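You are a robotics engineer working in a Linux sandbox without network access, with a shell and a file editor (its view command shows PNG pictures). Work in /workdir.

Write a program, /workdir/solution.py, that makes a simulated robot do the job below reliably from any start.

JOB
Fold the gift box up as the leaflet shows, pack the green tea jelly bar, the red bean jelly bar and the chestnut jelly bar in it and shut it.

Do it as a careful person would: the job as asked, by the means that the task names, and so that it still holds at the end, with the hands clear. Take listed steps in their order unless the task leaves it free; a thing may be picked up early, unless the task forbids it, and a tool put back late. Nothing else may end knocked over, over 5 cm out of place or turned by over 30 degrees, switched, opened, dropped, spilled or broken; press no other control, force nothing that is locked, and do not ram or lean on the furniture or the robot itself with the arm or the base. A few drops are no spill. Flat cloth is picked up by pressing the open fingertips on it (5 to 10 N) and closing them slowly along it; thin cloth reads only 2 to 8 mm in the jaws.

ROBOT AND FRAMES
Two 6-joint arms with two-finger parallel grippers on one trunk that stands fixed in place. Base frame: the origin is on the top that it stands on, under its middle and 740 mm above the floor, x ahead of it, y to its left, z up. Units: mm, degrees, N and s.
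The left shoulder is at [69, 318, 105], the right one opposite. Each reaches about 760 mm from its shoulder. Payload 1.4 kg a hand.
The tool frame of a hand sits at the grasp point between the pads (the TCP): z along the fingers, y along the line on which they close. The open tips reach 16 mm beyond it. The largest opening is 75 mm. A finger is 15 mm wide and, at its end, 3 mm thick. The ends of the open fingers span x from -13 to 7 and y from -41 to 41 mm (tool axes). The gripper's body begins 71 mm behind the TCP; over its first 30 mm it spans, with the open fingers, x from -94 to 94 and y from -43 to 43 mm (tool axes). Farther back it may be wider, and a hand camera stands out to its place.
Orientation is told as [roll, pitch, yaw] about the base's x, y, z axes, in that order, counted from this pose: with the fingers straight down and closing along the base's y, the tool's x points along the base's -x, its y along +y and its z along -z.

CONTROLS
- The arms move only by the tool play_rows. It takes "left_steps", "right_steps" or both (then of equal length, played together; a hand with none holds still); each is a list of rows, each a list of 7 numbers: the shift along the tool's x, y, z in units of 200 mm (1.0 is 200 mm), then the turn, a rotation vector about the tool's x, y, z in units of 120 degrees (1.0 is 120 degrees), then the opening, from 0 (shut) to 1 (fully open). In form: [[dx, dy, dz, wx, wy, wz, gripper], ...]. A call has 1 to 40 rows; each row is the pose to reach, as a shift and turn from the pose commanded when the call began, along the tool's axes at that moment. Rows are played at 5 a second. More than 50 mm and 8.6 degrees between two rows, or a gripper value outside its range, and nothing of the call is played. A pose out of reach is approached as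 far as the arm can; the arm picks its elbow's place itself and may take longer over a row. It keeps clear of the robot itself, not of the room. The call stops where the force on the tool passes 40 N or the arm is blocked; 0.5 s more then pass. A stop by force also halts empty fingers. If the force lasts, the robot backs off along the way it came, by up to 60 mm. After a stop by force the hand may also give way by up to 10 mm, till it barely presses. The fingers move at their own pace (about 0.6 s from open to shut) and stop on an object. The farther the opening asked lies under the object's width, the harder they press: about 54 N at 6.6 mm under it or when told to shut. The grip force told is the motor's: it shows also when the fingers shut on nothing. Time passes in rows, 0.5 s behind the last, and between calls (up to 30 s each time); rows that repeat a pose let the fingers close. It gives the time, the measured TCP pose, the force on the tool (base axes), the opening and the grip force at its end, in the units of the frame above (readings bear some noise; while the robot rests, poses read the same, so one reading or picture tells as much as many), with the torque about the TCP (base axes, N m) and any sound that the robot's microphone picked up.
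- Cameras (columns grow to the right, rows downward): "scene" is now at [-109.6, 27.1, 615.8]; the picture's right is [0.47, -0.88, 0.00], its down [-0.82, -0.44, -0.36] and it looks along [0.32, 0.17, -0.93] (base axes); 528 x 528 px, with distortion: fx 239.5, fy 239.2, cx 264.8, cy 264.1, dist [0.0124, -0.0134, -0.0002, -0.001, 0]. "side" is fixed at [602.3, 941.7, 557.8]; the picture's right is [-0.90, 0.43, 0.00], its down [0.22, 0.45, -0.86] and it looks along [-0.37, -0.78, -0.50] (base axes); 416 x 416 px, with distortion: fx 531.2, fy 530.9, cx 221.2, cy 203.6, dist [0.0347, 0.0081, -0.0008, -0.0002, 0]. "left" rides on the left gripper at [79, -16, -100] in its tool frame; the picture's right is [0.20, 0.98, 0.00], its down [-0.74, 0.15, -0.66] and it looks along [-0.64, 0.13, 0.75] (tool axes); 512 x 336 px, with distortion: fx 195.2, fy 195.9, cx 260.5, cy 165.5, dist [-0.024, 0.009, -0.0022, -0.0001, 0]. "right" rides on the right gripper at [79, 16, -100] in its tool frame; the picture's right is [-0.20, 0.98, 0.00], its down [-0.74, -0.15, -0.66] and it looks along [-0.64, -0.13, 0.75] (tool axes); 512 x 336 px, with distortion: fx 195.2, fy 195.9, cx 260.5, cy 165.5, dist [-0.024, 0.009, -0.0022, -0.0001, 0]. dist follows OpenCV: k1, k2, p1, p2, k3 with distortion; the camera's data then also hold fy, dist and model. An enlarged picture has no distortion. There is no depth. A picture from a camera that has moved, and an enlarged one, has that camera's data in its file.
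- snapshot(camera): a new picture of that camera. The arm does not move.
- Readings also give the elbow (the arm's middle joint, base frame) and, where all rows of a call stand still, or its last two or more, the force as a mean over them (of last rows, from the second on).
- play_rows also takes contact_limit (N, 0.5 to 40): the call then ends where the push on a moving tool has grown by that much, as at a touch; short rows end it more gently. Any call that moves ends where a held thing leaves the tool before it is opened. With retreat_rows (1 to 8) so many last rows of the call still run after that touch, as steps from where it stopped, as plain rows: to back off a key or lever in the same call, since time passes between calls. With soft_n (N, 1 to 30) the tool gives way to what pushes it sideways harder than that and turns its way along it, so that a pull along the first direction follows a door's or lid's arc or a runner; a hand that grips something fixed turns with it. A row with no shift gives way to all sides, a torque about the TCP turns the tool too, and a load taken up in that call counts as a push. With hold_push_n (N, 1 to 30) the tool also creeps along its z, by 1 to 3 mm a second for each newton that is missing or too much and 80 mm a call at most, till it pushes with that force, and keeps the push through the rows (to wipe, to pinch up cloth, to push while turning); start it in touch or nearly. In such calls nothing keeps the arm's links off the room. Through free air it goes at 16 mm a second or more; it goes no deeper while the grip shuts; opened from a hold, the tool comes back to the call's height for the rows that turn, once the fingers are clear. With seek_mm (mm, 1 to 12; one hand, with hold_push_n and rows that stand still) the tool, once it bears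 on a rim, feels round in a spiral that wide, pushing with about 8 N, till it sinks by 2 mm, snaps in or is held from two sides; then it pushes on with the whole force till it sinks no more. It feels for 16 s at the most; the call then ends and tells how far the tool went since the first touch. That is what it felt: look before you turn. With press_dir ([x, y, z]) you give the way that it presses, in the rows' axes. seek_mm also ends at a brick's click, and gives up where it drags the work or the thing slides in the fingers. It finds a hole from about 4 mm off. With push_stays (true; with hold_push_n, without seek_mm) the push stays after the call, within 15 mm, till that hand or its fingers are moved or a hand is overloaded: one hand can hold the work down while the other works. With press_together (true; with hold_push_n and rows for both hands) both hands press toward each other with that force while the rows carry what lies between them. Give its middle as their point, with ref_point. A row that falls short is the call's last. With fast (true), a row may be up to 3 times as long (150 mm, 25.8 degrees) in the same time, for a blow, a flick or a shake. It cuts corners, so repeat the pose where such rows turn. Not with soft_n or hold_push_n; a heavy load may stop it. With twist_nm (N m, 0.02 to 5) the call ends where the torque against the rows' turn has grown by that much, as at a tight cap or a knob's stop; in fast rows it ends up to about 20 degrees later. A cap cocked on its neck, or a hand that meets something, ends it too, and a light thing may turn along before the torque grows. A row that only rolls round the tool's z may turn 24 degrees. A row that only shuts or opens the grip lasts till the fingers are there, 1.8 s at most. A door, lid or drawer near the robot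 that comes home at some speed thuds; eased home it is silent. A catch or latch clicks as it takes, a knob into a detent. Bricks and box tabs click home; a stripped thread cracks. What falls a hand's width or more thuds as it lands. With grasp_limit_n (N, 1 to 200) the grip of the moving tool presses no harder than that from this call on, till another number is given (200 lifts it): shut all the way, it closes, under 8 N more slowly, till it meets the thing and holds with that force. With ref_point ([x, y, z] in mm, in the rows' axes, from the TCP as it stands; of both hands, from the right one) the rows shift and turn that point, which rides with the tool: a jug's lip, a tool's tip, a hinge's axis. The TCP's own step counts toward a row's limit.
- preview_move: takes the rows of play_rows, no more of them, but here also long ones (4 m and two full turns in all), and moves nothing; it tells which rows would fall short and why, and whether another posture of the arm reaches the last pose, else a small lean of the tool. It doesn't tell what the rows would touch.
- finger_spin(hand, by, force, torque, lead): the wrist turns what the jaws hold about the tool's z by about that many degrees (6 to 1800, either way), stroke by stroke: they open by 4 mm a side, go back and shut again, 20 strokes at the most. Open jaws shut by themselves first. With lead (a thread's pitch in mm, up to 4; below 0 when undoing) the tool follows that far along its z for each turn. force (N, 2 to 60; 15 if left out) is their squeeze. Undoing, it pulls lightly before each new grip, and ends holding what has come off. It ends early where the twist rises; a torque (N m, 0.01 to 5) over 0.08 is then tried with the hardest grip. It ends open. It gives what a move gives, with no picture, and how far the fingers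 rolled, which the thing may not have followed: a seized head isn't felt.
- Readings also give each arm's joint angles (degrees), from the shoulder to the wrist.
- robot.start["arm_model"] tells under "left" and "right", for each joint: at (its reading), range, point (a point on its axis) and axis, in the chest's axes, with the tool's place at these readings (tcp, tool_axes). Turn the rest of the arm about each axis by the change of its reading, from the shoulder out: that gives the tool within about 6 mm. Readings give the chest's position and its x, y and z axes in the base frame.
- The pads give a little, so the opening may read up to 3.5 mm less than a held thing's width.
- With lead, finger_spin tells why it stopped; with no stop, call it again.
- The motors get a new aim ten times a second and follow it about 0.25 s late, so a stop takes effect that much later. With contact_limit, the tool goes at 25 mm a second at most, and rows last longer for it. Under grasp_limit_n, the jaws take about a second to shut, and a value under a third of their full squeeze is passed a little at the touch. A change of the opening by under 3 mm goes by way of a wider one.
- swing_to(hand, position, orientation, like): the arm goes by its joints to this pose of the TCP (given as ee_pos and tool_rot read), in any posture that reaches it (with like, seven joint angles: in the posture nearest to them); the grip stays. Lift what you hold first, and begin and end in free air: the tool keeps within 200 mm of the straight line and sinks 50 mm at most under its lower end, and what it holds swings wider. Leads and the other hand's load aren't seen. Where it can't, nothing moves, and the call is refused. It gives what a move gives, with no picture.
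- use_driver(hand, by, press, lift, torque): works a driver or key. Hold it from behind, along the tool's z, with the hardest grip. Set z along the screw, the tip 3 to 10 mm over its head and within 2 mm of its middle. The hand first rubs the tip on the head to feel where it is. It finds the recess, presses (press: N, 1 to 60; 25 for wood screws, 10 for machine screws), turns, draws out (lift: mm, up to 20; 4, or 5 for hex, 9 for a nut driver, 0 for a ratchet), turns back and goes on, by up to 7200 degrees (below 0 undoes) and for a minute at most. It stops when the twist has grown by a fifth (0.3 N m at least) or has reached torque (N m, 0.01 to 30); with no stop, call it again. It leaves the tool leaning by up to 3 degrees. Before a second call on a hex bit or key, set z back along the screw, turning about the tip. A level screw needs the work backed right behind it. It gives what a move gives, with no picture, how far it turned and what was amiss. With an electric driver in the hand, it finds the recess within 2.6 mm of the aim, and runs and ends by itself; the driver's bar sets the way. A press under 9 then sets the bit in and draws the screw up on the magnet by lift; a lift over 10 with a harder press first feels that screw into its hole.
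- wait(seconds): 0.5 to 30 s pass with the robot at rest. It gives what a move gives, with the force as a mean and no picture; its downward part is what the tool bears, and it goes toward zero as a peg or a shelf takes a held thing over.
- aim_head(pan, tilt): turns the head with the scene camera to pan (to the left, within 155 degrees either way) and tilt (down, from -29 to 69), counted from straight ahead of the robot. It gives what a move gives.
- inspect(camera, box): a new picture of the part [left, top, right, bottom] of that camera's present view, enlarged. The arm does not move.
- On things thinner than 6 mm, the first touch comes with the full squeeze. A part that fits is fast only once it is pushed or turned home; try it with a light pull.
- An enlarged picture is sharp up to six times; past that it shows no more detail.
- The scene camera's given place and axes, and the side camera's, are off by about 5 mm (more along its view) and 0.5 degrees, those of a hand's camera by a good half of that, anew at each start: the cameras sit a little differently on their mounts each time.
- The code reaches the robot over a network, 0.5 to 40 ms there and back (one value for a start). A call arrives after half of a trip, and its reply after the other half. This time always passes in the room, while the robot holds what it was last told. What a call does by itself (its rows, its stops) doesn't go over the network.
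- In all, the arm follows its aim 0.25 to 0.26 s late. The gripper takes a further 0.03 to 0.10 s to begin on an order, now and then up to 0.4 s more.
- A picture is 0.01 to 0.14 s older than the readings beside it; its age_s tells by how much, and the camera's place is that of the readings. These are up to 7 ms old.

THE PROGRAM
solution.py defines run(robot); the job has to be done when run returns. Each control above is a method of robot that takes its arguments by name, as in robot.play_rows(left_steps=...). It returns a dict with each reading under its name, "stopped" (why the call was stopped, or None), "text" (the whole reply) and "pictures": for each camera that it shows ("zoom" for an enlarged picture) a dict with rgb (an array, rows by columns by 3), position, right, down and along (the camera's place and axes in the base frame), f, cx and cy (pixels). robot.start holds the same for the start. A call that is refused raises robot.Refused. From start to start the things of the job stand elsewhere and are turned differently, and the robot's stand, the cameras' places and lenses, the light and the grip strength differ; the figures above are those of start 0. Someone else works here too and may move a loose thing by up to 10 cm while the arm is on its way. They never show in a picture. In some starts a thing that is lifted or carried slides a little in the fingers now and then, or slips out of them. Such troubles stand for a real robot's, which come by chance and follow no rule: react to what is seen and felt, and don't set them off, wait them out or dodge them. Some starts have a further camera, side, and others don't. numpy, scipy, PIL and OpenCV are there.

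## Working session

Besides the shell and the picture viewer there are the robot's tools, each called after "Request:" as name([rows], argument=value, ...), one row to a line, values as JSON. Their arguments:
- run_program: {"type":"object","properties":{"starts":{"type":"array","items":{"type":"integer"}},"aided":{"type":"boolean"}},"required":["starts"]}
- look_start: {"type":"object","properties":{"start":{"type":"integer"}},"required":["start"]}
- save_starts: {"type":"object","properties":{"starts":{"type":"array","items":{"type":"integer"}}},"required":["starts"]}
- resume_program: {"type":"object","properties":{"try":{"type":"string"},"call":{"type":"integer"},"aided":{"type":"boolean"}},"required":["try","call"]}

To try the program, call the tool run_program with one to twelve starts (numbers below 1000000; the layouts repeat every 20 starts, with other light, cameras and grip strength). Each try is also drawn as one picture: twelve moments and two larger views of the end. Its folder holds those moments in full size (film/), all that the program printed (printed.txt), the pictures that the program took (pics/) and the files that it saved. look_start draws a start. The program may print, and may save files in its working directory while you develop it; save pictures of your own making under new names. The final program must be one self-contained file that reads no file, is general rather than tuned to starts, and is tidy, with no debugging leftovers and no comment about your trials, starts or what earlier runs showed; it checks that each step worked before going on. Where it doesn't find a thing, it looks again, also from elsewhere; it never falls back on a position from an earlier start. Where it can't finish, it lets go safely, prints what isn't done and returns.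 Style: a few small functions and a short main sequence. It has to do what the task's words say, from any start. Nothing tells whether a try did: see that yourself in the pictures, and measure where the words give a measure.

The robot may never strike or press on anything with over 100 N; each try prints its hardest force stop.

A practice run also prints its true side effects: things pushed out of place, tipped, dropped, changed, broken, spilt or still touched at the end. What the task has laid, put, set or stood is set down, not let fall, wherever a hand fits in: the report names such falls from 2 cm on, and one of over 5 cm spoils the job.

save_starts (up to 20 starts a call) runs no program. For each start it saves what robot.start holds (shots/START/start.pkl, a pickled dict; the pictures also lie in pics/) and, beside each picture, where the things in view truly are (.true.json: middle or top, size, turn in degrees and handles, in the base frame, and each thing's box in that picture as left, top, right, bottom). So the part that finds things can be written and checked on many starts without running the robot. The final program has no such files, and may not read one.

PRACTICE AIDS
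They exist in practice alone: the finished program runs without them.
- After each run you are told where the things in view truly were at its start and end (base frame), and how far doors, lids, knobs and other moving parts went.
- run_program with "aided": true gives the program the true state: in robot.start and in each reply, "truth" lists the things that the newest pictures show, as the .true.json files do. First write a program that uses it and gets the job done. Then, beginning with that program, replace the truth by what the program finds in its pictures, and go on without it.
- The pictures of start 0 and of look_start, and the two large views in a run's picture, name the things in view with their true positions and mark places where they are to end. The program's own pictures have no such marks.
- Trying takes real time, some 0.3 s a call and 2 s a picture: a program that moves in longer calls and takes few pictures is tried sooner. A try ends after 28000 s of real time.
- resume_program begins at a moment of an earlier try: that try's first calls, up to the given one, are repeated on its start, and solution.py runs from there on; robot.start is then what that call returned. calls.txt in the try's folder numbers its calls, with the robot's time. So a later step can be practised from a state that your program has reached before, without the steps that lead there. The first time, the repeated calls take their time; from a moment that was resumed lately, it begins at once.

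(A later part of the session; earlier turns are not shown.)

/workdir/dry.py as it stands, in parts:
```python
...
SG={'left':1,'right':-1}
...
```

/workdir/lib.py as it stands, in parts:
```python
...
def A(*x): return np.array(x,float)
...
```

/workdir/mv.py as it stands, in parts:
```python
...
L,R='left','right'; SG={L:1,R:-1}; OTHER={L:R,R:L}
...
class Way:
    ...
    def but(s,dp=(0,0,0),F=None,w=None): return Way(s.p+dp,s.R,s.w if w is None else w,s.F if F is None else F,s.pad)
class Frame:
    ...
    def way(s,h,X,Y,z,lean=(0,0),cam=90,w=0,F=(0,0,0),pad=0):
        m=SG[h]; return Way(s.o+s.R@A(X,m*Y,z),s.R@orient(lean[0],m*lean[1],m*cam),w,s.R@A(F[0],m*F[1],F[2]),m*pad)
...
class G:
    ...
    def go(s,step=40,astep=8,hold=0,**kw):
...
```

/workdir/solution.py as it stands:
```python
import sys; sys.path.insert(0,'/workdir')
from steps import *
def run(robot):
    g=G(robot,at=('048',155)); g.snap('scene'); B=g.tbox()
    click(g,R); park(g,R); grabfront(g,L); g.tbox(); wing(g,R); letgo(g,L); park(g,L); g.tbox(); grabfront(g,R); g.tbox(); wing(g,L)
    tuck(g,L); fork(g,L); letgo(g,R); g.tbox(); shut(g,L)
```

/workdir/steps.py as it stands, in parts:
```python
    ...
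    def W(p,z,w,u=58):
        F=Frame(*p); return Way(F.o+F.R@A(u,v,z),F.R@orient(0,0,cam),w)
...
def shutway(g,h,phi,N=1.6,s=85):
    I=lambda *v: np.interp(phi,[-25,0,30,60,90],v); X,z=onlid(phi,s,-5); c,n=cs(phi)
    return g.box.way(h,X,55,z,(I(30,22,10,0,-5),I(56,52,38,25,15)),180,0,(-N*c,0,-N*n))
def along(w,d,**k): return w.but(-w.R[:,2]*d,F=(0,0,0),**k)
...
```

```bash
cd /workdir && cat steps.py
```

```text
from mv import *
def cs(a): return np.cos(np.radians(a)),np.sin(np.radians(a))
def hold(g,h,X,Y,N=20,lean=(-15,25),cam=90,Fxy=(0,0),via=True):
    W=lambda z,F=(0,0,0): g.box.way(h,X,Y,z,lean,cam,F=F)
    if via: g.go(**{h:[W(70),W(8)]})
    g.go(**{h:[W(0),W(-1,(*Fxy,-N))]},step=8,hold=1)
def release(g,h,up=70):
    w=g.way[h]; g.go(**{h:[w.but(F=(0,0,0)),w.but((0,0,8),F=(0,0,0))]},step=8); g.go(**{h:[g.way[h].but((0,0,up-8))]})
def front(g,h=R):
    B=g.tbox(); o=OTHER[h]
    W=lambda X,z,F=(0,0,0),lx=0,Y=22,ly=0: B.way(h,X+3,Y,z,(lx,ly),90,0,F)
    g.go(**{h:[W(114,50),W(114,4)]}); g.go(**{h:[W(114,-5,(0,0,-4))]},step=5,hold=1); g.rep('table',h)
    g.go(**{h:[W(107.5,g.tip(h)[2],(-3,0,-3)),W(103,g.tip(h)[2],(-12,0,-2))]},step=8,hold=1); g.rep('edge',h)
    X0,_,z0=g.tip(h)-A(3+51,0,0)
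    def edge(a,N=12): c,s=cs(a); return W(X0+51*c,z0+51*s,(-N*c-3*s,0,-N*s+3*c))
    g.go(**{h:[edge(a) for a in (8,16,24,32)]},step=8); g.rep('lift',h)
    got=np.degrees(np.arcsin((g.tip(h)[2]-z0)/51)); g.go(**{h:[edge(32+min(12,32-got))]},step=8); g.rep('lift',h)
    g.go(**{h:[edge(24,3),W(X0+66,z0+16),W(X0+66,z0+2,lx=12,ly=8)]},step=15); g.rep('set',h)
    if g.ang('front')<3: return
    def face(a,N=3.5,r=39):
        c,s=cs(a); lx=np.interp(a,[90,135],[20,10])
        if a<90: return W(X0+51*c,z0+min(51*s-7,39),(-np.interp(a,[20,60],[7,N]),0,np.interp(a,[20,60],[2,0])),np.interp(a,[10,50],[12,20]),ly=np.interp(a,[10,50],[8,22]))
        return W(X0+r*c,z0+2+r*s,(-N*s,0,N*c),lx,ly=22)
    g.go(**{h:[face(a) for a in (10,18,25,35,50,65,80,90,105,120)]},step=10); g.rep('face',h,o)
    g.zoom('side',B.o+A(40,0,0),150)
    for a,N in ((135,3),(142,4),(148,5),(153,7),(157,9),(160,12),(162,16),(164,20)):
        g.go(**{h:[face(a,N,44)]},step=8,hold=1); g.rep(f'press{a}',h)
        if g.ang('front')>152: break
    g.zoom('side',B.o+A(40,0,0),150)
    g.go(**{h:[face(150,3,45),face(130,2,45),face(110,1,45),face(90,0,45),W(90,45,lx=20,ly=20)]},step=12); g.rep('rest',h)
    release(g,o,25); g.go(**{o:[B.way(o,-30,40,90,(-15,25)),B.way(o,0,170,90,(0,15))]}); g.zoom('side',B.o+A(40,0,0),150); g.rep('rest')

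def park(g,h,Y=170,X=0): g.go(**{h:[g.way[h].but((0,0,max(0,80-g.way[h].p[2])),F=(0,0,0)),Frame(230,0,0).way(h,X,Y+60,110,(0,20),90,g.way[h].w)]})
def tyaw(g):
    T=g.T(); t=T['giftbox']; return t['centre'][0],t['centre'][1],t['yaw']-90
def carry(g,h,a,b,cam,v=35):
    """pinch the front wall with the box at pose a, slide it to pose b"""
    def W(p,z,w,u=58):
        F=Frame(*p); return Way(F.o+F.R@A(u,v,z),F.R@orient(0,0,cam),w)
    g.go(**{h:[W(a,85,36),W(a,22,36)]})
    g.go(**{h:[W(a,22,0)]},hold=2); g.rep('pinch',h)
    n=int(abs(b[2]-a[2])/7+1); a=np.array(a,float); b=np.array(b,float)
    g.go(**{h:[W(a+(b-a)*k/n,22,0) for k in range(1,n+1)]},hold=1); g.rep('turned',h)
    g.go(**{h:[W(b,22,36)]},hold=1); g.go(**{h:[W(b,85,36)]})
def look(g,cam='scene',half=190):
    g.zoom(cam,g.box.o+A(0,0,30),half)

def park(g,*hs):
    g.go(**{h:[g.way[h].but((0,0,max(0,80-g.way[h].p[2])),F=(0,0,0)),Frame(230,0,0).way(h,50,250,110,(0,15),150,g.way[h].w)] for h in hs})
def lidway(g,h,a,N=1.2):
    t=[-9,0,30,60,90,115,135,150]; I=lambda v: np.interp(a,t,v)
    r=I([168,168,168,150,105,65,43,43]); c,s=cs(a)
    return g.box.way(h,56+r*c+2*s,I([68,68,66,62,58,50,40,40]),r*s-2*c,(I([0,0,5,15,28,24,15,10]),I([60,60,62,60,45,30,22,20])),180,0,(-N*s,0,N*c))
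def hold2(g,h,Y=45,N=22,lean=(-20,15)):
    W=lambda z,F=(0,0,0): g.box.way(h,-z*.2*(Y<100),Y+z*.27,z,lean if Y<100 else (-3,27),180 if Y<100 else 197,F=F)
    g.go(**{h:[W(85),W(8)]}); g.go(**{h:[W(0),W(-1,(0,0,-N))]},step=8,hold=1)
def back(g,h=R):
    o=OTHER[h]; B=g.tbox()
    w=lidway(g,h,-9,0); out=w.but(B.R@A(0,SG[h]*60,0))
    g.go(**{h:[out.but(B.R@A(0,SG[h]*50,110)),out]})
    hold(g,o,-15,45,20,(-12,28)); g.rep('hold',o,h)
    g.go(**{h:[w]+[lidway(g,h,a) for a in (0,15,30,45,60)]},step=25); g.rep('60',h)
    g.go(**{h:[lidway(g,h,a,1.6) for a in (75,90,98)]},step=25,hold=1); g.rep('100',h)
    g.go(**{h:[lidway(g,h,a,0) for a in (90,75,60,45)]},step=40); g.rep('back',h)
    release(g,o,75); back2(g,h)
def back2(g,h=R):
    o=OTHER[h]; B=g.tbox(); hold2(g,o,175,24,(-15,30)); g.rep('hold',o,h)
    g.go(**{h:[lidway(g,h,a,N) for a,N in ((60,1),(75,1.3),(90,1.6),(103,2),(115,2.6),(125,3.2),(135,4))]},step=20); g.rep('135',h)
    for a,N in ((143,5),(149,6)):
        g.go(**{h:[lidway(g,h,a,N)]},step=8,hold=1); g.rep(f'press{a}',h)
    g.call('wait',seconds=14); g.rep('dwell',h)
    w=lidway(g,h,75,0).but(B.R@A(15,0,0))
    g.go(**{h:[lidway(g,h,a,0) for a in (135,115,100,90)]+[w,B.way(h,50,185,90,(15,40),180)]},step=30); g.rep('rest',h)
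def earway(g,h,a,back,N=1.3,z=14):
    m=1 if back else -1; c,s=cs(a); I=lambda *v: np.interp(a,[-25,40,95],v)
    lean,cam=((-6,I(48,52,57)),182) if back else ((I(-15,-12,-14),I(35,45,54)),I(200,185,180))
    return g.box.way(h,m*(58-42*s+5*c),93+42*c+5*s,z,lean,cam,0,(-m*N*c,-N*s,0))
def bothway(g,h,Y,w,z=16,F=0): return g.box.way(h,0,Y,z,(np.interp(Y,[60,130],[-2,-10]),np.interp(Y,[60,130],[22,35])),90,w,(0,-F,0))
def ears(g,h):
    B=g.tbox(); out=lambda w,Y,z,X=0: w.but(B.R@A(X,SG[h]*Y,z),F=(0,0,0))
    w=earway(g,h,-28,0,0); g.go(**{h:[out(w,0,80,-38),out(w,0,0,-38),w]})
    g.go(**{h:[earway(g,h,a,0) for a in (-10,10,30,50,70,85,95)]},step=20); g.rep('ear',h)
    w=earway(g,h,-28,1,0); e=out(g.way[h],75,15)
    g.go(**{h:[e,out(w,45,10),w]})
    g.go(**{h:[earway(g,h,a,1) for a in (-10,10,30,50,70,85,98)]},step=20); g.rep('ear',h)
    g.go(**{h:[out(g.way[h],70,25),bothway(g,h,150,72,70)]}); g.rep('rest',h)
    g.go(**{h:[bothway(g,h,142,72),bothway(g,h,120,70),bothway(g,h,108,48,F=1.5),bothway(g,h,90,42,F=2)]},step=15); g.rep('both',h)
    g.go(**{h:[bothway(g,h,74,48,F=1.5),bothway(g,h,64,60,F=1)]},step=10,hold=1); g.call('wait',seconds=10); g.rep('both',h)
    g.go(**{h:[bothway(g,h,64,44),bothway(g,h,70,30,68)]},step=25); g.rep('up',h)
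def square(g,h):
    W=lambda z,w,F=0: g.box.way(h,0,99,z,(-3,5),90,w,(0,0,-F))
    g.go(**{h:[W(70,62),W(58,62)]}); g.go(**{h:[W(53,60,1),W(49,48,4),W(44,38,7),W(41,34,8)]},step=4,hold=2); g.rep('square',h); look(g,'side',130)
    g.go(**{h:[W(48,34),W(75,34)]},step=15); g.go(**{h:[bothway(g,h,170,0,90)]}); g.rep('rest',h)
def sidelift(g,h):
    B=g.box; W=lambda Y,z,F=(0,0,0),ly=8: B.way(h,0,Y+3,z,(0,ly),180,0,(0,*F[1:]))
    g.go(**{h:[W(210,70),W(210,4)]}); g.go(**{h:[W(210,-5,(0,0,-4))]},step=5,hold=1); g.rep('table',h)
    z=g.tip(h)[2]; g.go(**{h:[W(202,z,(0,-2,-3)),W(198,z,(0,-4.5,-2))]},step=8,hold=1); g.rep('edge',h)
    _,Y0,z0=g.tip(h)-A(0,3+106.5,0)
    def edge(a,N=4.5): c,s=cs(a); return W(Y0+106*c,z0+106*s,(0,-N*c-1.2*s,-N*s+1.2*c),8-a*.3)
    g.go(**{h:[edge(a) for a in (4,10,17,24)]},step=8); g.rep('lift',h)
    g.go(**{h:[edge(a) for a in (30,35)]},step=8,hold=2); g.rep('lift',h)
    g.go(**{h:[edge(26,1.5),W(Y0+122,z0+35),W(Y0+122,z0+5,ly=30),W(Y0+118,z0+5,ly=54)]},step=15); g.rep('set',h)
    return Y0,z0
def raiseway(g,h,a):
    c,s=cs(a); I=lambda *v: np.interp(a,[1,15,30,50,75,100],v); r=I(96,92,89,88,88,88); N=1.3
    return g.box.way(h,I(0,0,0,0,-5,-10),96+r*c,1+r*s,(I(0,0,0,-5,-20,-24),I(54,54,50,42,36,34)),180,0,(0,-N*max(s,.4),N*c),-1)
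def rollway(g,h,f):
    c,s=cs(f); I=lambda *v: np.interp(f,[20,45,90,120,150,180],v); r=I(35,36,38,40,41,41)
    return g.box.way(h,-10,93-r*s+I(5,4,1,-1,-2,-3),52+r*c+I(1,2,3,1,0,0),(-24,I(35,32,22,12,5,2)),180,I(30,52,54,44,28,7),(0,I(-2.8,-2.2,0,0,0,0),I(-1,-2.2,-3,-1.5,0,0)),-1)
def side(g,h):
    sidelift(g,h)
    g.go(**{h:[raiseway(g,h,a) for a in (1,8,15,30,45,60)]},step=15); g.rep('raise',h); look(g,'side',130)
    g.go(**{h:[raiseway(g,h,a) for a in (75,88,100)]},step=15,hold=1); g.rep('raise',h); look(g,'scene',150)
    g.go(**{h:[rollway(g,h,f) for f in (35,50,70,90)]},step=12,hold=1); g.rep('roll90',h); look(g,'side',130); look(g,'scene',150)
    g.go(**{h:[rollway(g,h,f) for f in (105,120,135,150)]},step=10,hold=1); g.rep('roll150',h); look(g,'side',130)
    g.go(**{h:[rollway(g,h,f) for f in (165,180)]+[rollway(g,h,180).but(w=0)]},step=8,hold=3); g.rep('pinch',h); look(g,'side',130)
    w=g.box.way(h,-10,93,17,(-24,0),180,30); g.go(**{h:[w]},step=10); g.go(**{h:[w.but(g.box.R@A(-25,0,70))]}); g.rep('rest',h); look(g,'side',130); look(g,'scene',150)

def restore(g,h):
    B=g.box; W=lambda X,z,F=0: B.way(h,X,72,z,(-8,22),150,0,(F,0,0))
    g.go(**{h:[W(-85,85),W(-85,40)]}); g.go(**{h:[W(-70,40),W(-57,40,1.5)]},step=10,hold=2); g.rep('front',h)
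    w=lidway(g,h,55,0); out=B.way(h,110,175,115,(8,55),180)
    g.go(**{h:[W(-80,42),W(-80,85),B.way(h,0,200,90,(0,40),170),out,w]}); g.rep('out',h)
    g.go(**{h:[lidway(g,h,a,.6) for a in (65,80,90,94)]},step=20,hold=1); g.rep('back',h)
    g.go(**{h:[lidway(g,h,75,0),B.way(h,80,180,105,(15,48),180)]}); g.rep('rest',h)
def tilted(g,h,w,phi):
    """w turned with the box about the bottom edge on h's own side"""
    B=g.box; Q=B.R@rv([-SG[h]*phi,0,0])@B.R.T; c=B.o+B.R@A(0,SG[h]*95.5,0)
    return Way(c+Q@(w.p-c),Q@w.R,w.w,w.F if phi==0 else (0,0,0),w.pad)
def grabfront(g,h):
    W=lambda z,w,F=0: g.box.way(h,-57,60+(z-22)*.15,z,(0,25),90,w,(0,0,-F))
    g.go(**{h:[W(85,40),W(22,40)]}); g.go(**{h:[W(22,0)]},hold=2); g.go(**{h:[W(22,0,14)]},step=10,hold=1); g.rep('grab',h)
def restore(g,h):
    B=g.box; w=lidway(g,h,55,0); out=B.way(h,110,175,115,(8,55),180)
    g.go(**{h:[out,w]}); g.rep('out',h)
    g.go(**{h:[lidway(g,h,a,1.2) for a in (65,80,90,98)]},step=20,hold=2); g.rep('back',h)
    g.go(**{h:[lidway(g,h,75,0),B.way(h,80,180,105,(15,48),180)]}); g.rep('rest',h)
def side(g,h):
    o=OTHER[h]; B=g.box; w0=g.way[o]; U=lambda Y,z: B.way(h,0,Y,z,(0,54),180,0,pad=-1)
    g.go(**{h:[U(235,60),U(228,7)],o:[w0.but(F=(0,0,0)),tilted(g,o,w0,9)]},hold=1); g.rep('tilt',h,o); look(g,'side',200)
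    g.go(**{h:[U(188,7)]},step=20)
    g.go(**{h:[U(186,12),raiseway(g,h,15)],o:[w0.but(F=(0,0,0)),w0]},step=10,hold=1); g.rep('down',h,o)
    g.go(**{h:[raiseway(g,h,a) for a in (30,45,60)]},step=15); g.rep('raise',h)
    g.go(**{h:[raiseway(g,h,a) for a in (75,88,100)]},step=15,hold=1); g.rep('raise',h)
    g.go(**{h:[rollway(g,h,f) for f in (35,50,70,90,105,120,135,150,165)]},step=12,hold=1); g.rep('roll',h)
    g.go(**{h:[rollway(g,h,180),g.box.way(h,-10,93,11,(-24,2),180,0)]},step=8,hold=3); g.rep('pinch',h)
def letgo(g,h):
    w=g.way[h]; w=Way(w.p,w.R,w.w,pad=0); g.go(**{h:[w,w.but(w=30)]},step=15,hold=1); g.go(**{h:[w.but(-w.R[:,2]*70,w=30)]})
def click(g,h):
    W=lambda z,F=0: g.box.way(h,-10,92,z,(-5,0),90,0,(0,0,-F))
    g.go(**{h:[W(85),W(60)]}); g.go(**{h:[W(52,2),W(50,16)]},step=8,hold=2); g.rep('click',h); g.go(**{h:[W(56),W(85)]},step=15)
def onlid(phi,s,d,t=0):
    """(X,z) of a point s along the lid and d in front of it, lid closed by phi"""
    c,n=cs(phi); return 57-s*n-d*c,52.5+s*c-d*n
def wingway(g,h,a,s=38,d=29):
    c,n=cs(a); I=lambda *v: np.interp(a,[-20,20,55,85,120,150,180],v); t=I(8,7,6,5,4,2,1)
    X,z=onlid(I(0,10,7,2,-4,-2,0),s,d*n-t*c); N=I(0,2.5,3,3,3,2,0)
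    return g.box.way(h,X,88+d*c+t*n,z,(I(8,5,0,-3,-3,-2,0),55),I(180,170,130,92,90,90,90),I(0,0,0,44,44,28,0),(-N*c,-N*n,0),-1)
def tuckway(g,h,phi,lam,w=0,d=26):
    X,z=onlid(phi,108.5,0); c,n=cs(lam)
    w_=g.box.way(h,X-d*n,40,z+d*c,w=w); w_.R=g.box.R@rv([0,-lam,0])@orient(0,35*SG[h],90*SG[h]); return w_
def forkway(g,h,phi,s,d,w):
    X,z=onlid(phi,s,d); w_=g.box.way(h,X,25+(s-78)*.4,z,(0,0),90,w,pad=-1); w_.R=g.box.R@rv([0,-phi,0])@orient(0,32*SG[h],90*SG[h]); return w_
def shutway(g,h,phi,N=1.6,s=85):
    I=lambda *v: np.interp(phi,[-25,0,30,60,90],v); X,z=onlid(phi,s,-5); c,n=cs(phi)
    return g.box.way(h,X,55,z,(I(30,22,10,0,-5),I(56,52,38,25,15)),180,0,(-N*c,0,-N*n))
def along(w,d,**k): return w.but(-w.R[:,2]*d,F=(0,0,0),**k)
def wing(g,h):
    B=g.box; w=wingway(g,h,-20); out=w.but(B.R@A(0,SG[h]*60,20))
    g.go(**{h:[out,w]})
    for As in ((0,20,40),(55,70,85),(100,120,135,150)):
        g.go(**{h:[wingway(g,h,a) for a in As]},step=14); g.rep(f'wing{As[-1]}',h); look(g,'side',150)
    g.go(**{h:[wingway(g,h,a) for a in (165,180)]},step=10,hold=5); g.rep('pinch',h)
    w=wingway(g,h,85).but(F=(0,0,0))
    g.go(**{h:[wingway(g,h,a).but(F=(0,0,0)) for a in (150,120)]+[w,along(w,70)]},step=20); g.rep('rest',h)
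def tuck(g,h):
    w=tuckway(g,h,0,15,56); g.go(**{h:[along(w,60).but(g.box.R@A(0,SG[h]*60,-20)),along(w,45),w]}); g.go(**{h:[w.but(w=0)]},hold=2); g.rep('grip',h); look(g,'side',170)
    g.go(**{h:[tuckway(g,h,*a) for a in ((-5,35),(-20,55),(-32,65),(-42,74))]},step=15,hold=5); g.rep('bent',h); look(g,'side',170)
    g.go(**{h:[tuckway(g,h,*a) for a in ((-30,60),(-12,50))]},step=20); g.rep('back',h)
    w=g.way[h].but(w=40); g.go(**{h:[w]},hold=1); g.go(**{h:[along(w,45)]}); g.rep('rest',h); look(g,'side',170)
def fork(g,h,phi=-8):
    W=lambda *a: forkway(g,h,phi,*a)
    g.go(**{h:[along(W(140,28,70),25),W(135,28,70)]}); g.go(**{h:[W(108,28,62),W(90,26,52),W(78,20,40)]},step=14); g.rep('fork',h); look(g,'side',170)
    g.go(**{h:[W(78,2,0)]},step=10,hold=2); g.rep('pinch',h); g.go(**{h:[forkway(g,h,12,78,2,0)]},step=15); g.call('wait',seconds=12); g.rep('dwell',h)
    W=lambda *a: forkway(g,h,4,*a)
    g.go(**{h:[W(78,20,40),W(100,28,56),along(W(125,28,56),30)]},step=20); g.rep('rest',h); look(g,'side',170)
def shut(g,h):
    o=OTHER[h]; B=g.box; P=lambda z,F=0: B.way(o,-52,45,z,(-40,25),90,0,(0,0,-F))
    g.go(**{o:[P(80).but(B.R@A(-25,0,0)),P(58)]}); g.go(**{o:[P(48,3),P(46,9)]},step=8,hold=1); g.rep('stop',o)
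    w=shutway(g,h,-10,0); g.go(**{h:[w.but(B.R@A(-20,SG[h]*110,10)),w]})
    for As in ((0,15,30),(40,50),(60,68)):
        if As[0]==60: g.go(**{o:[P(58),P(80).but(B.R@A(-30,SG[o]*70,0))]},step=20)
        g.go(**{h:[shutway(g,h,a) for a in As]},step=15); g.rep(f'shut{As[-1]}',h); look(g,'side',170)
    g.go(**{h:[shutway(g,h,a) for a in (78,86,90)]},step=12,hold=2); g.rep('shut',h)
    g.go(**{h:[shutway(g,h,91,6)]},step=12,hold=3); g.rep('press',h)
    g.go(**{h:[along(g.way[h],70)]},step=20); g.call('wait',seconds=3); g.rep('rest',h); look(g,'side',170)
```

```bash
cd /workdir && cat dry.py chk.py lib.py kin.py grip.py viz.py; ls runs | tail -15; python3 dry.py 267 -40 180
```

```text
"""dry run: python3 dry.py [x y yaw] -> warns about joint limits / self collision along the commanded rows"""
import sys,pickle,re,runpy,inspect,io,contextlib,os
import numpy as np
from lib import *
from kin import Kin
SG={'left':1,'right':-1}
def seg(P,a,b): t=np.clip((P-a)@(b-a)/((b-a)@(b-a)),0,1); return np.linalg.norm(P-a-t*(b-a))
def margins(K,q):
    """smallest margins: joints (deg), camera-own base (mm), arm-arm (mm)"""
    out={}; P={}
    for h in q:
        p,R,_,J,_=K[h].fk(q[h],True); c=p+R@A(88,-16*SG[h],-112); m=K[h].margin(q[h])
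        out[f'{h[0]}J{m.argmin()+1}']=m.min()*2; out[h[0]+'elbow']=2*(165-q[h][2]); out[h[0]+'cam']=min(seg(c,J[1],J[2])-70,np.linalg.norm(c-(60,300*SG[h],70))-98)
        out[h[0]+'pole']=np.linalg.norm(c[:2])-70
        P[h]=np.array([p+R@A(-44,0,z) for z in (-86,-140,-185)]+[J[3],J[4]]+[c])
    D=np.linalg.norm(P['left'][:,None]-P['right'],axis=-1); D[5]+=30; D[:,5]+=30; out['arms%d%d'%np.unravel_index(D.argmin(),D.shape)]=D.min()-110
    return out
class Fake:
    class Refused(Exception): pass
    def __init__(s,box,cmd=None,start=0):
        s.start=pickle.load(open(f'/workdir/shots/{start}/start.pkl','rb')); s.K={h:Kin(s.start,h) for h in SG}; s.box=box; s.t=0; s.n=0
        s.q={h:np.array(s.start[h+'_joint angles'])[[0,1,3,4,5,6]] for h in SG}; s.w={h:75. for h in SG}
        s.c={h:(np.array(s.start[h+'_ee_pos']),rpy2R(s.start[h+'_tool_rot'])) for h in SG}
        if cmd:
            s.c=dict(cmd)
            for h in SG: s.q[h]=s.K[h].ik(*cmd[h],A(-30*SG[h],20,110,50,60,0))[0]
        s.start.update(s.reply())
    def reply(s):
        r=dict(stopped=None,text='',clock=s.t,truth=[dict(name='gift box',centre=[*s.box[:2],1],yaw=s.box[2]+90,tilt=0)])
        for h in SG: r.update({h+'_ee_pos':s.c[h][0],h+'_tool_rot':R2rpy(s.c[h][1]),h+'_joint angles':np.insert(s.q[h],2,0),h+'_force':[0,0,0],h+'_gripper_width':s.w[h]})
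        return r
    def play_rows(s,**kw):
        c0=dict(s.c); n=len(kw.get('left_steps') or kw['right_steps']); worst={}
        for i in range(n):
            for h in SG:
                if kw.get(h+'_steps'):
                    r=np.array(kw[h+'_steps'][i]); p,R=c0[h]; s.c[h]=(p+R@r[:3]*200,R@rv(r[3:6]*120)); s.w[h]=r[6]*75
                    s.q[h],e=s.K[h].ik(*s.c[h],s.q[h])
                    if e>1: worst[h+'IK']=(-e,i)
            for k,v in margins(s.K,s.q).items():
                if v<worst.get(k,(3,))[0]: worst[k]=(round(v),i+1)
        s.t+=n*.2+.5; s.n+=1
        if worst: print('WARN',[f'{f.function}:{f.lineno}' for f in inspect.stack()[3:5]],n,'rows',worst,file=sys.stderr)
        return s.reply()
    def wait(s,seconds): s.t+=seconds; return s.reply()
    def aim_head(s,**k): return s.reply()
    def snapshot(s,camera): return dict(pictures={camera:s.start['pictures'][camera]})
    def inspect(s,camera,box): return dict(pictures={'zoom':s.start['pictures'][camera]})
if __name__=='__main__':
    box=[float(x) for x in sys.argv[1:4]] or [270,0,180]
    m=re.search(r"at=\('(\d+)',(\d+)\)",open('solution.py').read())
    f=Fake(box,pickle.load(open(f'runs/{m[1]}_start0/st{m[2]}.pkl','rb'))[0] if m else None)
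    run=runpy.run_path('solution.py')['run']; os.makedirs('tmp/dry',exist_ok=True); os.chdir('tmp/dry')
    with contextlib.redirect_stdout(io.StringIO()): run(f)
    print('sim s',round(f.t),'calls',f.n)
"""offline clearance check: gripper cloud against card panels. Work frame: X toward lid, box yaw = frame yaw+180"""
from mv import *
import boxm, grip, cv2
st=pickle.load(open('/workdir/shots/0/start.pkl','rb')); K={h:Kin(st,h) for h in (L,R)}
def polydist(P,poly):
    poly=np.array(poly,float); a=poly; b=np.roll(poly,-1,0); d=b-a
    t=np.clip(((P[:,None]-a)*d).sum(-1)/(d*d).sum(-1),0,1); D=np.linalg.norm(P[:,None]-a-t[...,None]*d,axis=-1).min(1)
    c=((a[:,1]>P[:,1:2])!=(b[:,1]>P[:,1:2]))&(P[:,:1]<a[:,0]+(P[:,1:2]-a[:,1])*d[:,0]/np.where(d[:,1]==0,1e-9,d[:,1]))
    return np.where(c.sum(1)%2,0,D)
def pts(h,w):
    C={n:(P-w.t)@w.R.T+w.p for n,P in grip.cloud(h,w.w).items()}
    q,e=K[h].ik(w.p-w.R@w.t,w.R,A(-50*SG[h],40,90,60,90,0))
    J=K[h].fk(q,True)[3]
    return C,q,e,J
def check(tag,ways,ang,B,turned=True,lim=8,skip=6):
    Rb=Rz(B.yaw+180*turned); F=boxm.frames(ang); out=[]; CC={}
    for h,w in ways.items():
        C,q,e,J=pts(h,w); CC[h]=C; m=K[h].margin(q)
        out.append(f'{h[0]} q{q.round()}'+(' IKFAIL' if e>1 or m.min()<3 else ''))
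        for n,P in C.items():
            P=P[np.linalg.norm(P-w.p,axis=1)>skip+8]
            T=P[P[:,0]<335]
            if len(T) and T[:,2].min()<3: out.append(f'{n}-table {T[:,2].min():.0f}')
            Q=(P-B.o)@Rb
            for pn,(Rp,t) in F.items():
                X=(Q-t)@Rp; near=np.abs(X[:,2]-1)<lim+1
                if near.any():
                    d=np.hypot(polydist(X[near,:2],boxm.PAN[pn][3]),X[near,2]-1)-1
                    if d.min()<lim: out.append(f'{n}-{pn} {d.min():.0f}')
    if len(ways)==2:
        from scipy.spatial import cKDTree
        a=np.vstack(list(CC[L].values())); b=np.vstack(list(CC[R].values())); out.append(f'hands {cKDTree(a).query(b)[0].min():.0f}')
    print(tag,*out,sep=' | ')
def clear(h,w,ang,B,skip=()):
    Rb=Rz(B.yaw+180); F=boxm.frames(ang); C=grip_cache(h,round(w.w))
    P=(C-w.t)@w.R.T+w.p; P=P[np.linalg.norm(P-w.p,axis=1)>16]; best=(99,'')
    T=P[P[:,0]<335]
    if len(T): best=min(best,(T[:,2].min(),'table'))
    Q=(P-B.o)@Rb
    for pn,(Rp,t) in F.items():
        if pn in skip: continue
        X=(Q-t)@Rp; near=np.abs(X[:,2]-1)<best[0]+1
        if near.any(): best=min(best,((np.hypot(polydist(X[near,:2],boxm.PAN[pn][3]),X[near,2]-1)-1).min(),pn))
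    return best
import functools
@functools.cache
def grip_cache(h,w): return np.vstack(list(grip.cloud(h,w).values()))[::2]
def margin(h,w):
    q,e=K[h].ik(w.p-w.R@w.t,w.R,A(-50*SG[h],40,90,60,90,0)); return -9 if e>1 else K[h].margin(q).min()
def table(tag,h,f,ang,B,skip,lxs=(-40,-30,-20,-10,0,10),lys=(0,15,30,45,55)):
    print(tag,'lx:',lxs)
    for ly in lys:
        row=[]
        for lx in lxs:
            w=f((lx,ly)); d,n=clear(h,w,ang,B,skip); row.append(f"{d:3.0f}{n[:5]:5s}"+('!' if margin(h,w)<4 else ' '))
        print('  ly',f'{ly:2d}',*row)
def dp(cost,As,grid,maxd):
    """widest path through orientation grid; cost(a,o)->clearance"""
    import itertools
    O=np.array(list(itertools.product(*grid)),float); C=np.array([[cost(a,o) for o in O] for a in As])
    D=np.abs(O[:,None]-O); ok=(D<=maxd).all(-1); pen=D.sum(-1)*.02
    S=np.exp(-C/5)*20; V=S[0]; back=[]
    for c in S[1:]:
        M=np.where(ok,V[None]+pen,1e9); back.append(M.argmin(1)); V=M.min(1)+c
    i=V.argmin(); path=[i]
    for b in back[::-1]: i=b[i]; path.append(i)
    for a,i,c in zip(As,path[::-1],C): print(a,O[i],round(c[i],1),'best here',O[c.argmax()],round(c.max(),1))
def selfm(h,w):
    c=w.p+w.R@(A(88,-16*SG[h],-112)-w.t); q,e=K[h].ik(w.p-w.R@w.t,w.R,A(-30*SG[h],20,110,50,60,0))
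    return -9 if e>1 else min((np.linalg.norm(c[:2]-(60,300*SG[h]))-92)*.7,2*K[h].margin(q).min(),2*(170-q[2]))
import numpy as np, json, time
from scipy.spatial.transform import Rotation as Rot
np.set_printoptions(precision=1,suppress=True,linewidth=200)
DOWN=np.diag([-1.,1.,-1.])
HANDS=('left','right')
def rpy2R(rpy): return Rot.from_euler('xyz',rpy,degrees=True).as_matrix()@DOWN
def R2rpy(R): return Rot.from_matrix(R@DOWN).as_euler('xyz',degrees=True)
def rv(v): return Rot.from_rotvec(np.asarray(v,float),degrees=True).as_matrix()
def logR(R): return Rot.from_matrix(R).as_rotvec(degrees=True)
def A(*x): return np.array(x,float)
def project(c,P):
    P=np.asarray(P,float)-np.array(c['position'])
    x=P@np.array(c['right']); y=P@np.array(c['down']); z=P@np.array(c['along'])
    x=x/z;y=y/z
    if 'dist' in c:
        k1,k2,p1,p2,k3=c['dist']; r=x*x+y*y; k=1+k1*r+k2*r*r+k3*r**3
        x,y=x*k+2*p1*x*y+p2*(r+2*x*x),y*k+p1*(r+2*y*y)+2*p2*x*y
    return np.stack([c['f']*x+c['cx'],c.get('fy',c['f'])*y+c['cy']],-1)
def short(n): return n.replace('gift box ','').replace('left ','R').replace('right ','L').replace(' wall','').replace(' ','')
class Rig:
    def __init__(s,robot):
        s.robot=robot; s.r=robot.start; s.cams=dict(robot.start['pictures'])
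        s.cmd={h:(s.pos(h),s.rot(h),min(1,s.r[h+'_gripper_width']/75)) for h in HANDS}
    def pos(s,h): return np.array(s.r[h+'_ee_pos'])
    def rot(s,h): return rpy2R(s.r[h+'_tool_rot'])
    def path(s,step=30,astep=8,hold=0,quiet=False,**kw):
        W={h:[s.cmd[h]]+list(kw.pop(h)) for h in HANDS if h in kw}
        for h,w in W.items():
            for i in range(1,len(w)):
                x=tuple(w[i])+(None,)*3; w[i]=tuple(w[i-1][j] if x[j] is None else x[j] for j in range(3))
        rows={h:[] for h in W}
        for i in range(1,len(next(iter(W.values())))):
            n=int(max(max(1,np.ceil(np.linalg.norm(w[i][0]-w[i-1][0])/step),np.ceil(np.linalg.norm(logR(w[i-1][1].T@w[i][1]))/astep)) for w in W.values()))
            for h,w in W.items():
                a,b=w[i-1],w[i]; d=logR(a[1].T@b[1])
                rows[h]+=[(a[0]+(b[0]-a[0])*k/n,a[1]@rv(d*k/n),b[2]) for k in range(1,n+1)]
        for h in W: rows[h]+=[rows[h][-1]]*hold
        N=len(next(iter(rows.values()))); i=0
        while i<N:
            n=min(40,N-i)
            while any(np.linalg.norm(logR(s.cmd[h][1].T@x[1]))>110 or np.abs(s.cmd[h][1].T@(x[0]-s.cmd[h][0])).max()>600 for h in W for x in rows[h][i:i+n]): n-=1
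            args={}
            for h in W:
                p0,R0,_=s.cmd[h]
                args[h+'_steps']=[[float(x) for x in (*(R0.T@(p-p0)/200),*(logR(R0.T@R)/120),g)] for p,R,g in rows[h][i:i+n]]
            s.r=s.robot.play_rows(**args,**kw)
            for h in W: s.cmd[h]=rows[h][i+n-1]
            i+=n
            bad=[l for l in s.r['text'].split('\n') if 'reach' in l or 'sound' in l or 'heard' in l]
            if bad: print('!!',bad)
            if s.r['stopped'] or any('reach' in b for b in bad):
                for h in W: s.cmd[h]=(s.pos(h),s.rot(h),s.cmd[h][2])
                break
        if not quiet:
            for h in W: s.show(h)
        return s.r
    def move(s,h,p=None,R=None,g=None,**kw): return s.path(**{h:[(p,R,g)]},**kw)
    def show(s,h):
        r=s.r
        print(f"t={r['clock']:.0f}",h[0],'cmd',s.cmd[h][0],'d',s.pos(h)-s.cmd[h][0],logR(s.rot(h)@s.cmd[h][1].T),'F',r[h+'_force'],'w',r[h+'_gripper_width'],r['stopped'] or '')
    def snap(s,name):
        x=s.robot.snapshot(camera=name); s.r={**s.r,**x}; s.cams[name]=x['pictures'][name]; return s.cams[name]
    def zoom(s,name,P,half):
        c=s.cams[name]; u=project(c,P); k=half*c['f']/((np.array(P)-c['position'])@c['along']); H,W=c['rgb'].shape[:2]
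        k=min(k,H/2-1); u=np.clip(u,k,[W-k,H-k])
        s.r={**s.r,**s.robot.inspect(camera=name,box=[int(u[0]-k),int(u[1]-k),int(u[0]+k),int(u[1]+k)])}; return s.r['pictures']['zoom']
    def truth(s):
        T=s.r.get('truth',[])
        print('   T',*[f"box{t['centre']} {t['yaw']-90:.0f} tilt{t['tilt']}" for t in T if t['name']=='gift box'],*[f"{short(t['name'])}={t['now']:.0f}" for t in T if t.get('now')])
from kin import Kin
KP=A(80,80,80,10,10,10)
class Cal(Rig):
    """poses are true fingertip poses"""
    def __init__(s,robot,off):
        Rig.__init__(s,robot); import pickle
        st=pickle.load(open('/workdir/shots/0/start.pkl','rb')); s.k={h:Kin(st,h) for h in HANDS}; s.off=off
    def q(s,h): return np.array(s.r[h+'_joint angles'])[[0,1,3,4,5,6]]
    def true(s,h,tip=A(0,0,16)):
        q,_=s.k[h].ik(s.pos(h),s.rot(h),s.q(h)); p,R=s.k[h].fk(q+s.off[h]); return p+R@tip,R
    def aim(s,h,p,R,g,F=None,tip=A(0,0,16)):
        k=s.k[h]; q,e=k.ik(p-R@tip,R,[60,10,110,60,90,0])
        if e>1 or k.margin(q).min()<0: print('IK!',h,p,q)
        if F is not None: q=q+np.degrees(k.jac(q)[2].T@np.r_[F,np.cross(R@tip,F)]/1000/KP)
        return (*k.fk(q-s.off[h]),g)
    def ang(s,n): return {short(t['name']):t.get('now') for t in s.r['truth']}.get(n,-99)
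OFF0={'left':A(-.81,.32,.99,-.6,-1.74,-2.05),'right':A(-.55,1.69,.03,1,.84,-4.41)}
import numpy as np
from scipy.spatial.transform import Rotation as Rot
J=[0,1,3,4,5,6]
def skew(a): return np.array([[0,-a[2],a[1]],[a[2],0,-a[0]],[-a[1],a[0],0]])
class Kin:
    def __init__(s,start,h):
        m=start['arm_model'][h]; c=np.array(start['chest position'])
        s.at=np.array(m['at'])[J]; s.ax=np.array(m['axis'])[J]; s.ax/=np.linalg.norm(s.ax,axis=1)[:,None]
        s.pt=np.array(m['point'])[J]+c; s.rng=np.array(m['range'])[J]
        s.p0=np.array(m['tcp'])+c; s.R0=Rot.from_matrix(np.array(m['tool_axes']).T).as_matrix()
        s.K=[skew(a) for a in s.ax]; s.K2=[k@k for k in s.K]
    def fk(s,q,full=False):
        R=np.eye(3); t=np.zeros(3); A=[];P=[];Fr=[]
        for i in range(6):
            A.append(R@s.ax[i]); P.append(R@s.pt[i]+t)
            a=np.radians(q[i]-s.at[i]); Q=np.eye(3)+np.sin(a)*s.K[i]+(1-np.cos(a))*s.K2[i]
            t=t+R@(s.pt[i]-Q@s.pt[i]); R=R@Q; Fr.append((R,t))
        p=R@s.p0+t; Rt=R@s.R0
        return (p,Rt,np.array(A),np.array(P),Fr) if full else (p,Rt)
    def jac(s,q):
        p,R,A,P,_=s.fk(q,True)
        return p,R,np.vstack([np.cross(A,p-P).T,A.T])
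    def ik(s,p,R,q0=None,clip=False):
        q=np.array(s.at if q0 is None else q0,float)
        for it in range(60):
            pc,Rc,Jm=s.jac(q)
            e=np.r_[p-pc,200*Rot.from_matrix(R@Rc.T).as_rotvec()]
            if np.linalg.norm(e)<0.05: break
            Jm[3:]*=200
            d=np.degrees(np.linalg.solve(Jm.T@Jm+25*np.eye(6),Jm.T@e))
            q=q+d*min(1,20/np.abs(d).max())
            if clip: q=np.clip(q,s.rng[:,0],s.rng[:,1])
        return q,np.linalg.norm(e)
    def margin(s,q): return np.minimum(q-s.rng[:,0],s.rng[:,1]-q)
import numpy as np
def boxpts(x,y,z,d=6):
    g=[np.linspace(a,b,max(2,int(abs(b-a)/d)+1)) for a,b in (x,y,z)]
    P=np.stack(np.meshgrid(*g,indexing='ij'),-1); m=np.zeros(P.shape[:3],bool); m[[0,-1]]=1; m[:,[0,-1]]=1; m[:,:,[0,-1]]=1
    return P[m]
def cloud(h,w=0):
    """named point sets in the tool frame (TCP origin)"""
    C={}
    for n,s in (('f+',1),('f-',-1)):
        P=[]
        for z in np.arange(16,-72,-3.):
            x0=np.interp(-z,[-16,20,45,55,71],[-10,-42,-75,-92,-92]); t=np.interp(-z,[-16,50,71],[3,24,24]); x1=np.interp(-z,[-16,0,71],[4,6,6])
            P.append(boxpts((x0,x1),(s*w/2,s*(w/2+t)),(z,z),4))
        C[n]=np.vstack(P)
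    C['body']=boxpts((-94,4),(-43,43),(-101,-71))
    a=np.linspace(0,6.28,30); C['motor']=np.vstack([np.c_[-44+31*np.cos(a),31*np.sin(a),a*0+z] for z in np.arange(-101,-230,-8)])
    y=-16 if h=='left' else 16
    C['cam']=np.vstack([boxpts((72,104),(y-15,y+15),(-128,-96)),boxpts((-10,75),(y-6,y+6),(-130,-112))])
    return C
import numpy as np, json, cv2, sys, glob
from PIL import Image
def load(p):
    c=json.load(open(p.replace('.png','.json'))); c['rgb']=np.array(Image.open(p).convert('RGB')); return c
def project(c,P):
    P=np.asarray(P,float)-np.array(c['position'])
    x=P@np.array(c['right']); y=P@np.array(c['down']); z=P@np.array(c['along'])
    x=x/z;y=y/z
    if 'dist' in c:
        k1,k2,p1,p2,k3=c['dist']; r=x*x+y*y; k=1+k1*r+k2*r*r+k3*r**3
        x,y=x*k+2*p1*x*y+p2*(r+2*x*x),y*k+p1*(r+2*y*y)+2*p2*x*y
    return np.stack([c['f']*x+c['cx'],c.get('fy',c['f'])*y+c['cy']],-1)
def tile(paths,out,cols=3,h=528):
    ims=[np.array(Image.open(p).convert('RGB')) if isinstance(p,str) else p for p in paths]
    ims=[cv2.resize(i,(int(i.shape[1]*h/i.shape[0]),h),interpolation=cv2.INTER_AREA if i.shape[0]>h else cv2.INTER_CUBIC) for i in ims]
    for i,p in zip(ims,paths):
        if isinstance(p,str): cv2.putText(i,p.split('/')[-1][:-4],(4,16),0,0.5,(255,255,0),1)
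    rows=[np.hstack(ims[i:i+cols]) for i in range(0,len(ims),cols)]
    W=max(r.shape[1] for r in rows)
    Image.fromarray(np.vstack([np.pad(r,((0,0),(0,W-r.shape[1]),(0,0))) for r in rows])).save(out)
if __name__=='__main__':
    d=sorted(glob.glob('runs/*'))[-1] if sys.argv[1]=='last' else glob.glob('runs/'+sys.argv[1]+'*')[0]
    cols=int(sys.argv[2]); h=int(sys.argv[3])
    ps=[p for p in sorted(glob.glob(d+'/pics/*.png')) if '/000_' not in p]
    if len(sys.argv)>4: ps=eval('ps['+sys.argv[4]+']')
    print(d,len(ps)); tile(ps,'tmp/a.png',cols,h)
def overlay(c,polys,k=2,col=(255,0,255)):
    im=cv2.resize(c['rgb'],None,fx=k,fy=k,interpolation=cv2.INTER_CUBIC)
    for P in polys:
        Q=np.vstack([np.linspace(P[i],P[(i+1)%len(P)],6) for i in range(len(P))])
        if (((Q-c['position'])@np.array(c['along']))<10).any(): continue
        cv2.polylines(im,[np.int32((project(c,Q)*k+(k-1)/2)*16)],True,col,1,cv2.LINE_AA,4)
    return im
034_start0
035_start0
036_start0
037_start0
038_start0
039_start0
040_start0
041_start0
042_start0
043_start0
044_start0
045_start0
046_start0
047_start0
048_start0
sim s 102 calls 48WARN ['fork:183', 'run:6'] 9 rows {'lJ4': (-8, 8)}
WARN ['shut:189', 'run:6'] 5 rows {'rcam': (-6, 5)}
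WARN ['shut:190', 'run:6'] 17 rows {'rcam': (-6, 17), 'lJ4': (-15, 14)}
WARN ['shut:193', 'run:6'] 6 rows {'rcam': (-6, 6)}
WARN ['shut:193', 'run:6'] 4 rows {'rcam': (-6, 4)}
WARN ['shut:192', 'run:6'] 6 rows {'rcam': (-36, 6)}
WARN ['shut:193', 'run:6'] 3 rows {'rcam': (-36, 1)}
WARN ['shut:194', 'run:6'] 7 rows {'rcam': (-36, 1)}
WARN ['shut:195', 'run:6'] 4 rows {'rcam': (-36, 1)}
WARN ['shut:196', 'run:6'] 5 rows {'rcam': (-36, 1)}
```

View /workdir/start0/pics/000_scene.png

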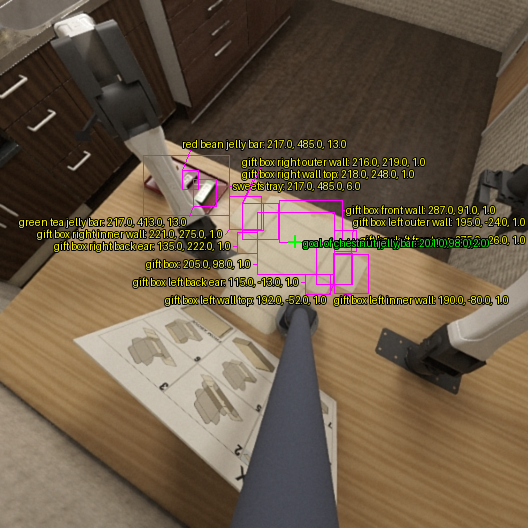

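```bash
cd /workdir && python3 - <<'E'
s=open('steps.py').read()
s=s.replace("P=lambda z,F=0: B.way(o,-52,45,z,(-40,25),90,0,(0,0,-F))","P=lambda z,F=0: B.way(o,-52,50,z,(-36,10),90,0,(0,0,-F))")
s=s.replace("P(80).but(B.R@A(-25,0,0)),P(58)","P(85).but(B.R@A(-15,0,0)),P(58)")
s=s.replace("g.go(**{o:[P(58),P(80).but(B.R@A(-30,SG[o]*70,0))]},step=20)","g.go(**{o:[P(58),P(70).but(B.R@A(-25,0,0)),B.way(o,-40,150,85,(0,20),120)]},step=20)")
s=s.replace("w=shutway(g,h,-10,0); g.go(**{h:[w.but(B.R@A(-20,SG[h]*110,10)),w]})","w=shutway(g,h,-10,0); g.go(**{h:[B.way(h,40,190,130,(10,56),150),w.but(B.R@A(0,SG[h]*100,-15)),w]})")
s=s.replace("I(30,22,10,0,-5),I(56,52,38,25,15)","I(16,14,8,0,-5),I(58,55,40,25,15)")
s=s.replace("along(W(140,28,70),25),W(135,28,70)","along(W(132,28,70),8),W(130,28,70)")
open('steps.py','w').write(s)
E
python3 dry.py 267 -40 180
```

```text
sim s 103 calls 48
```

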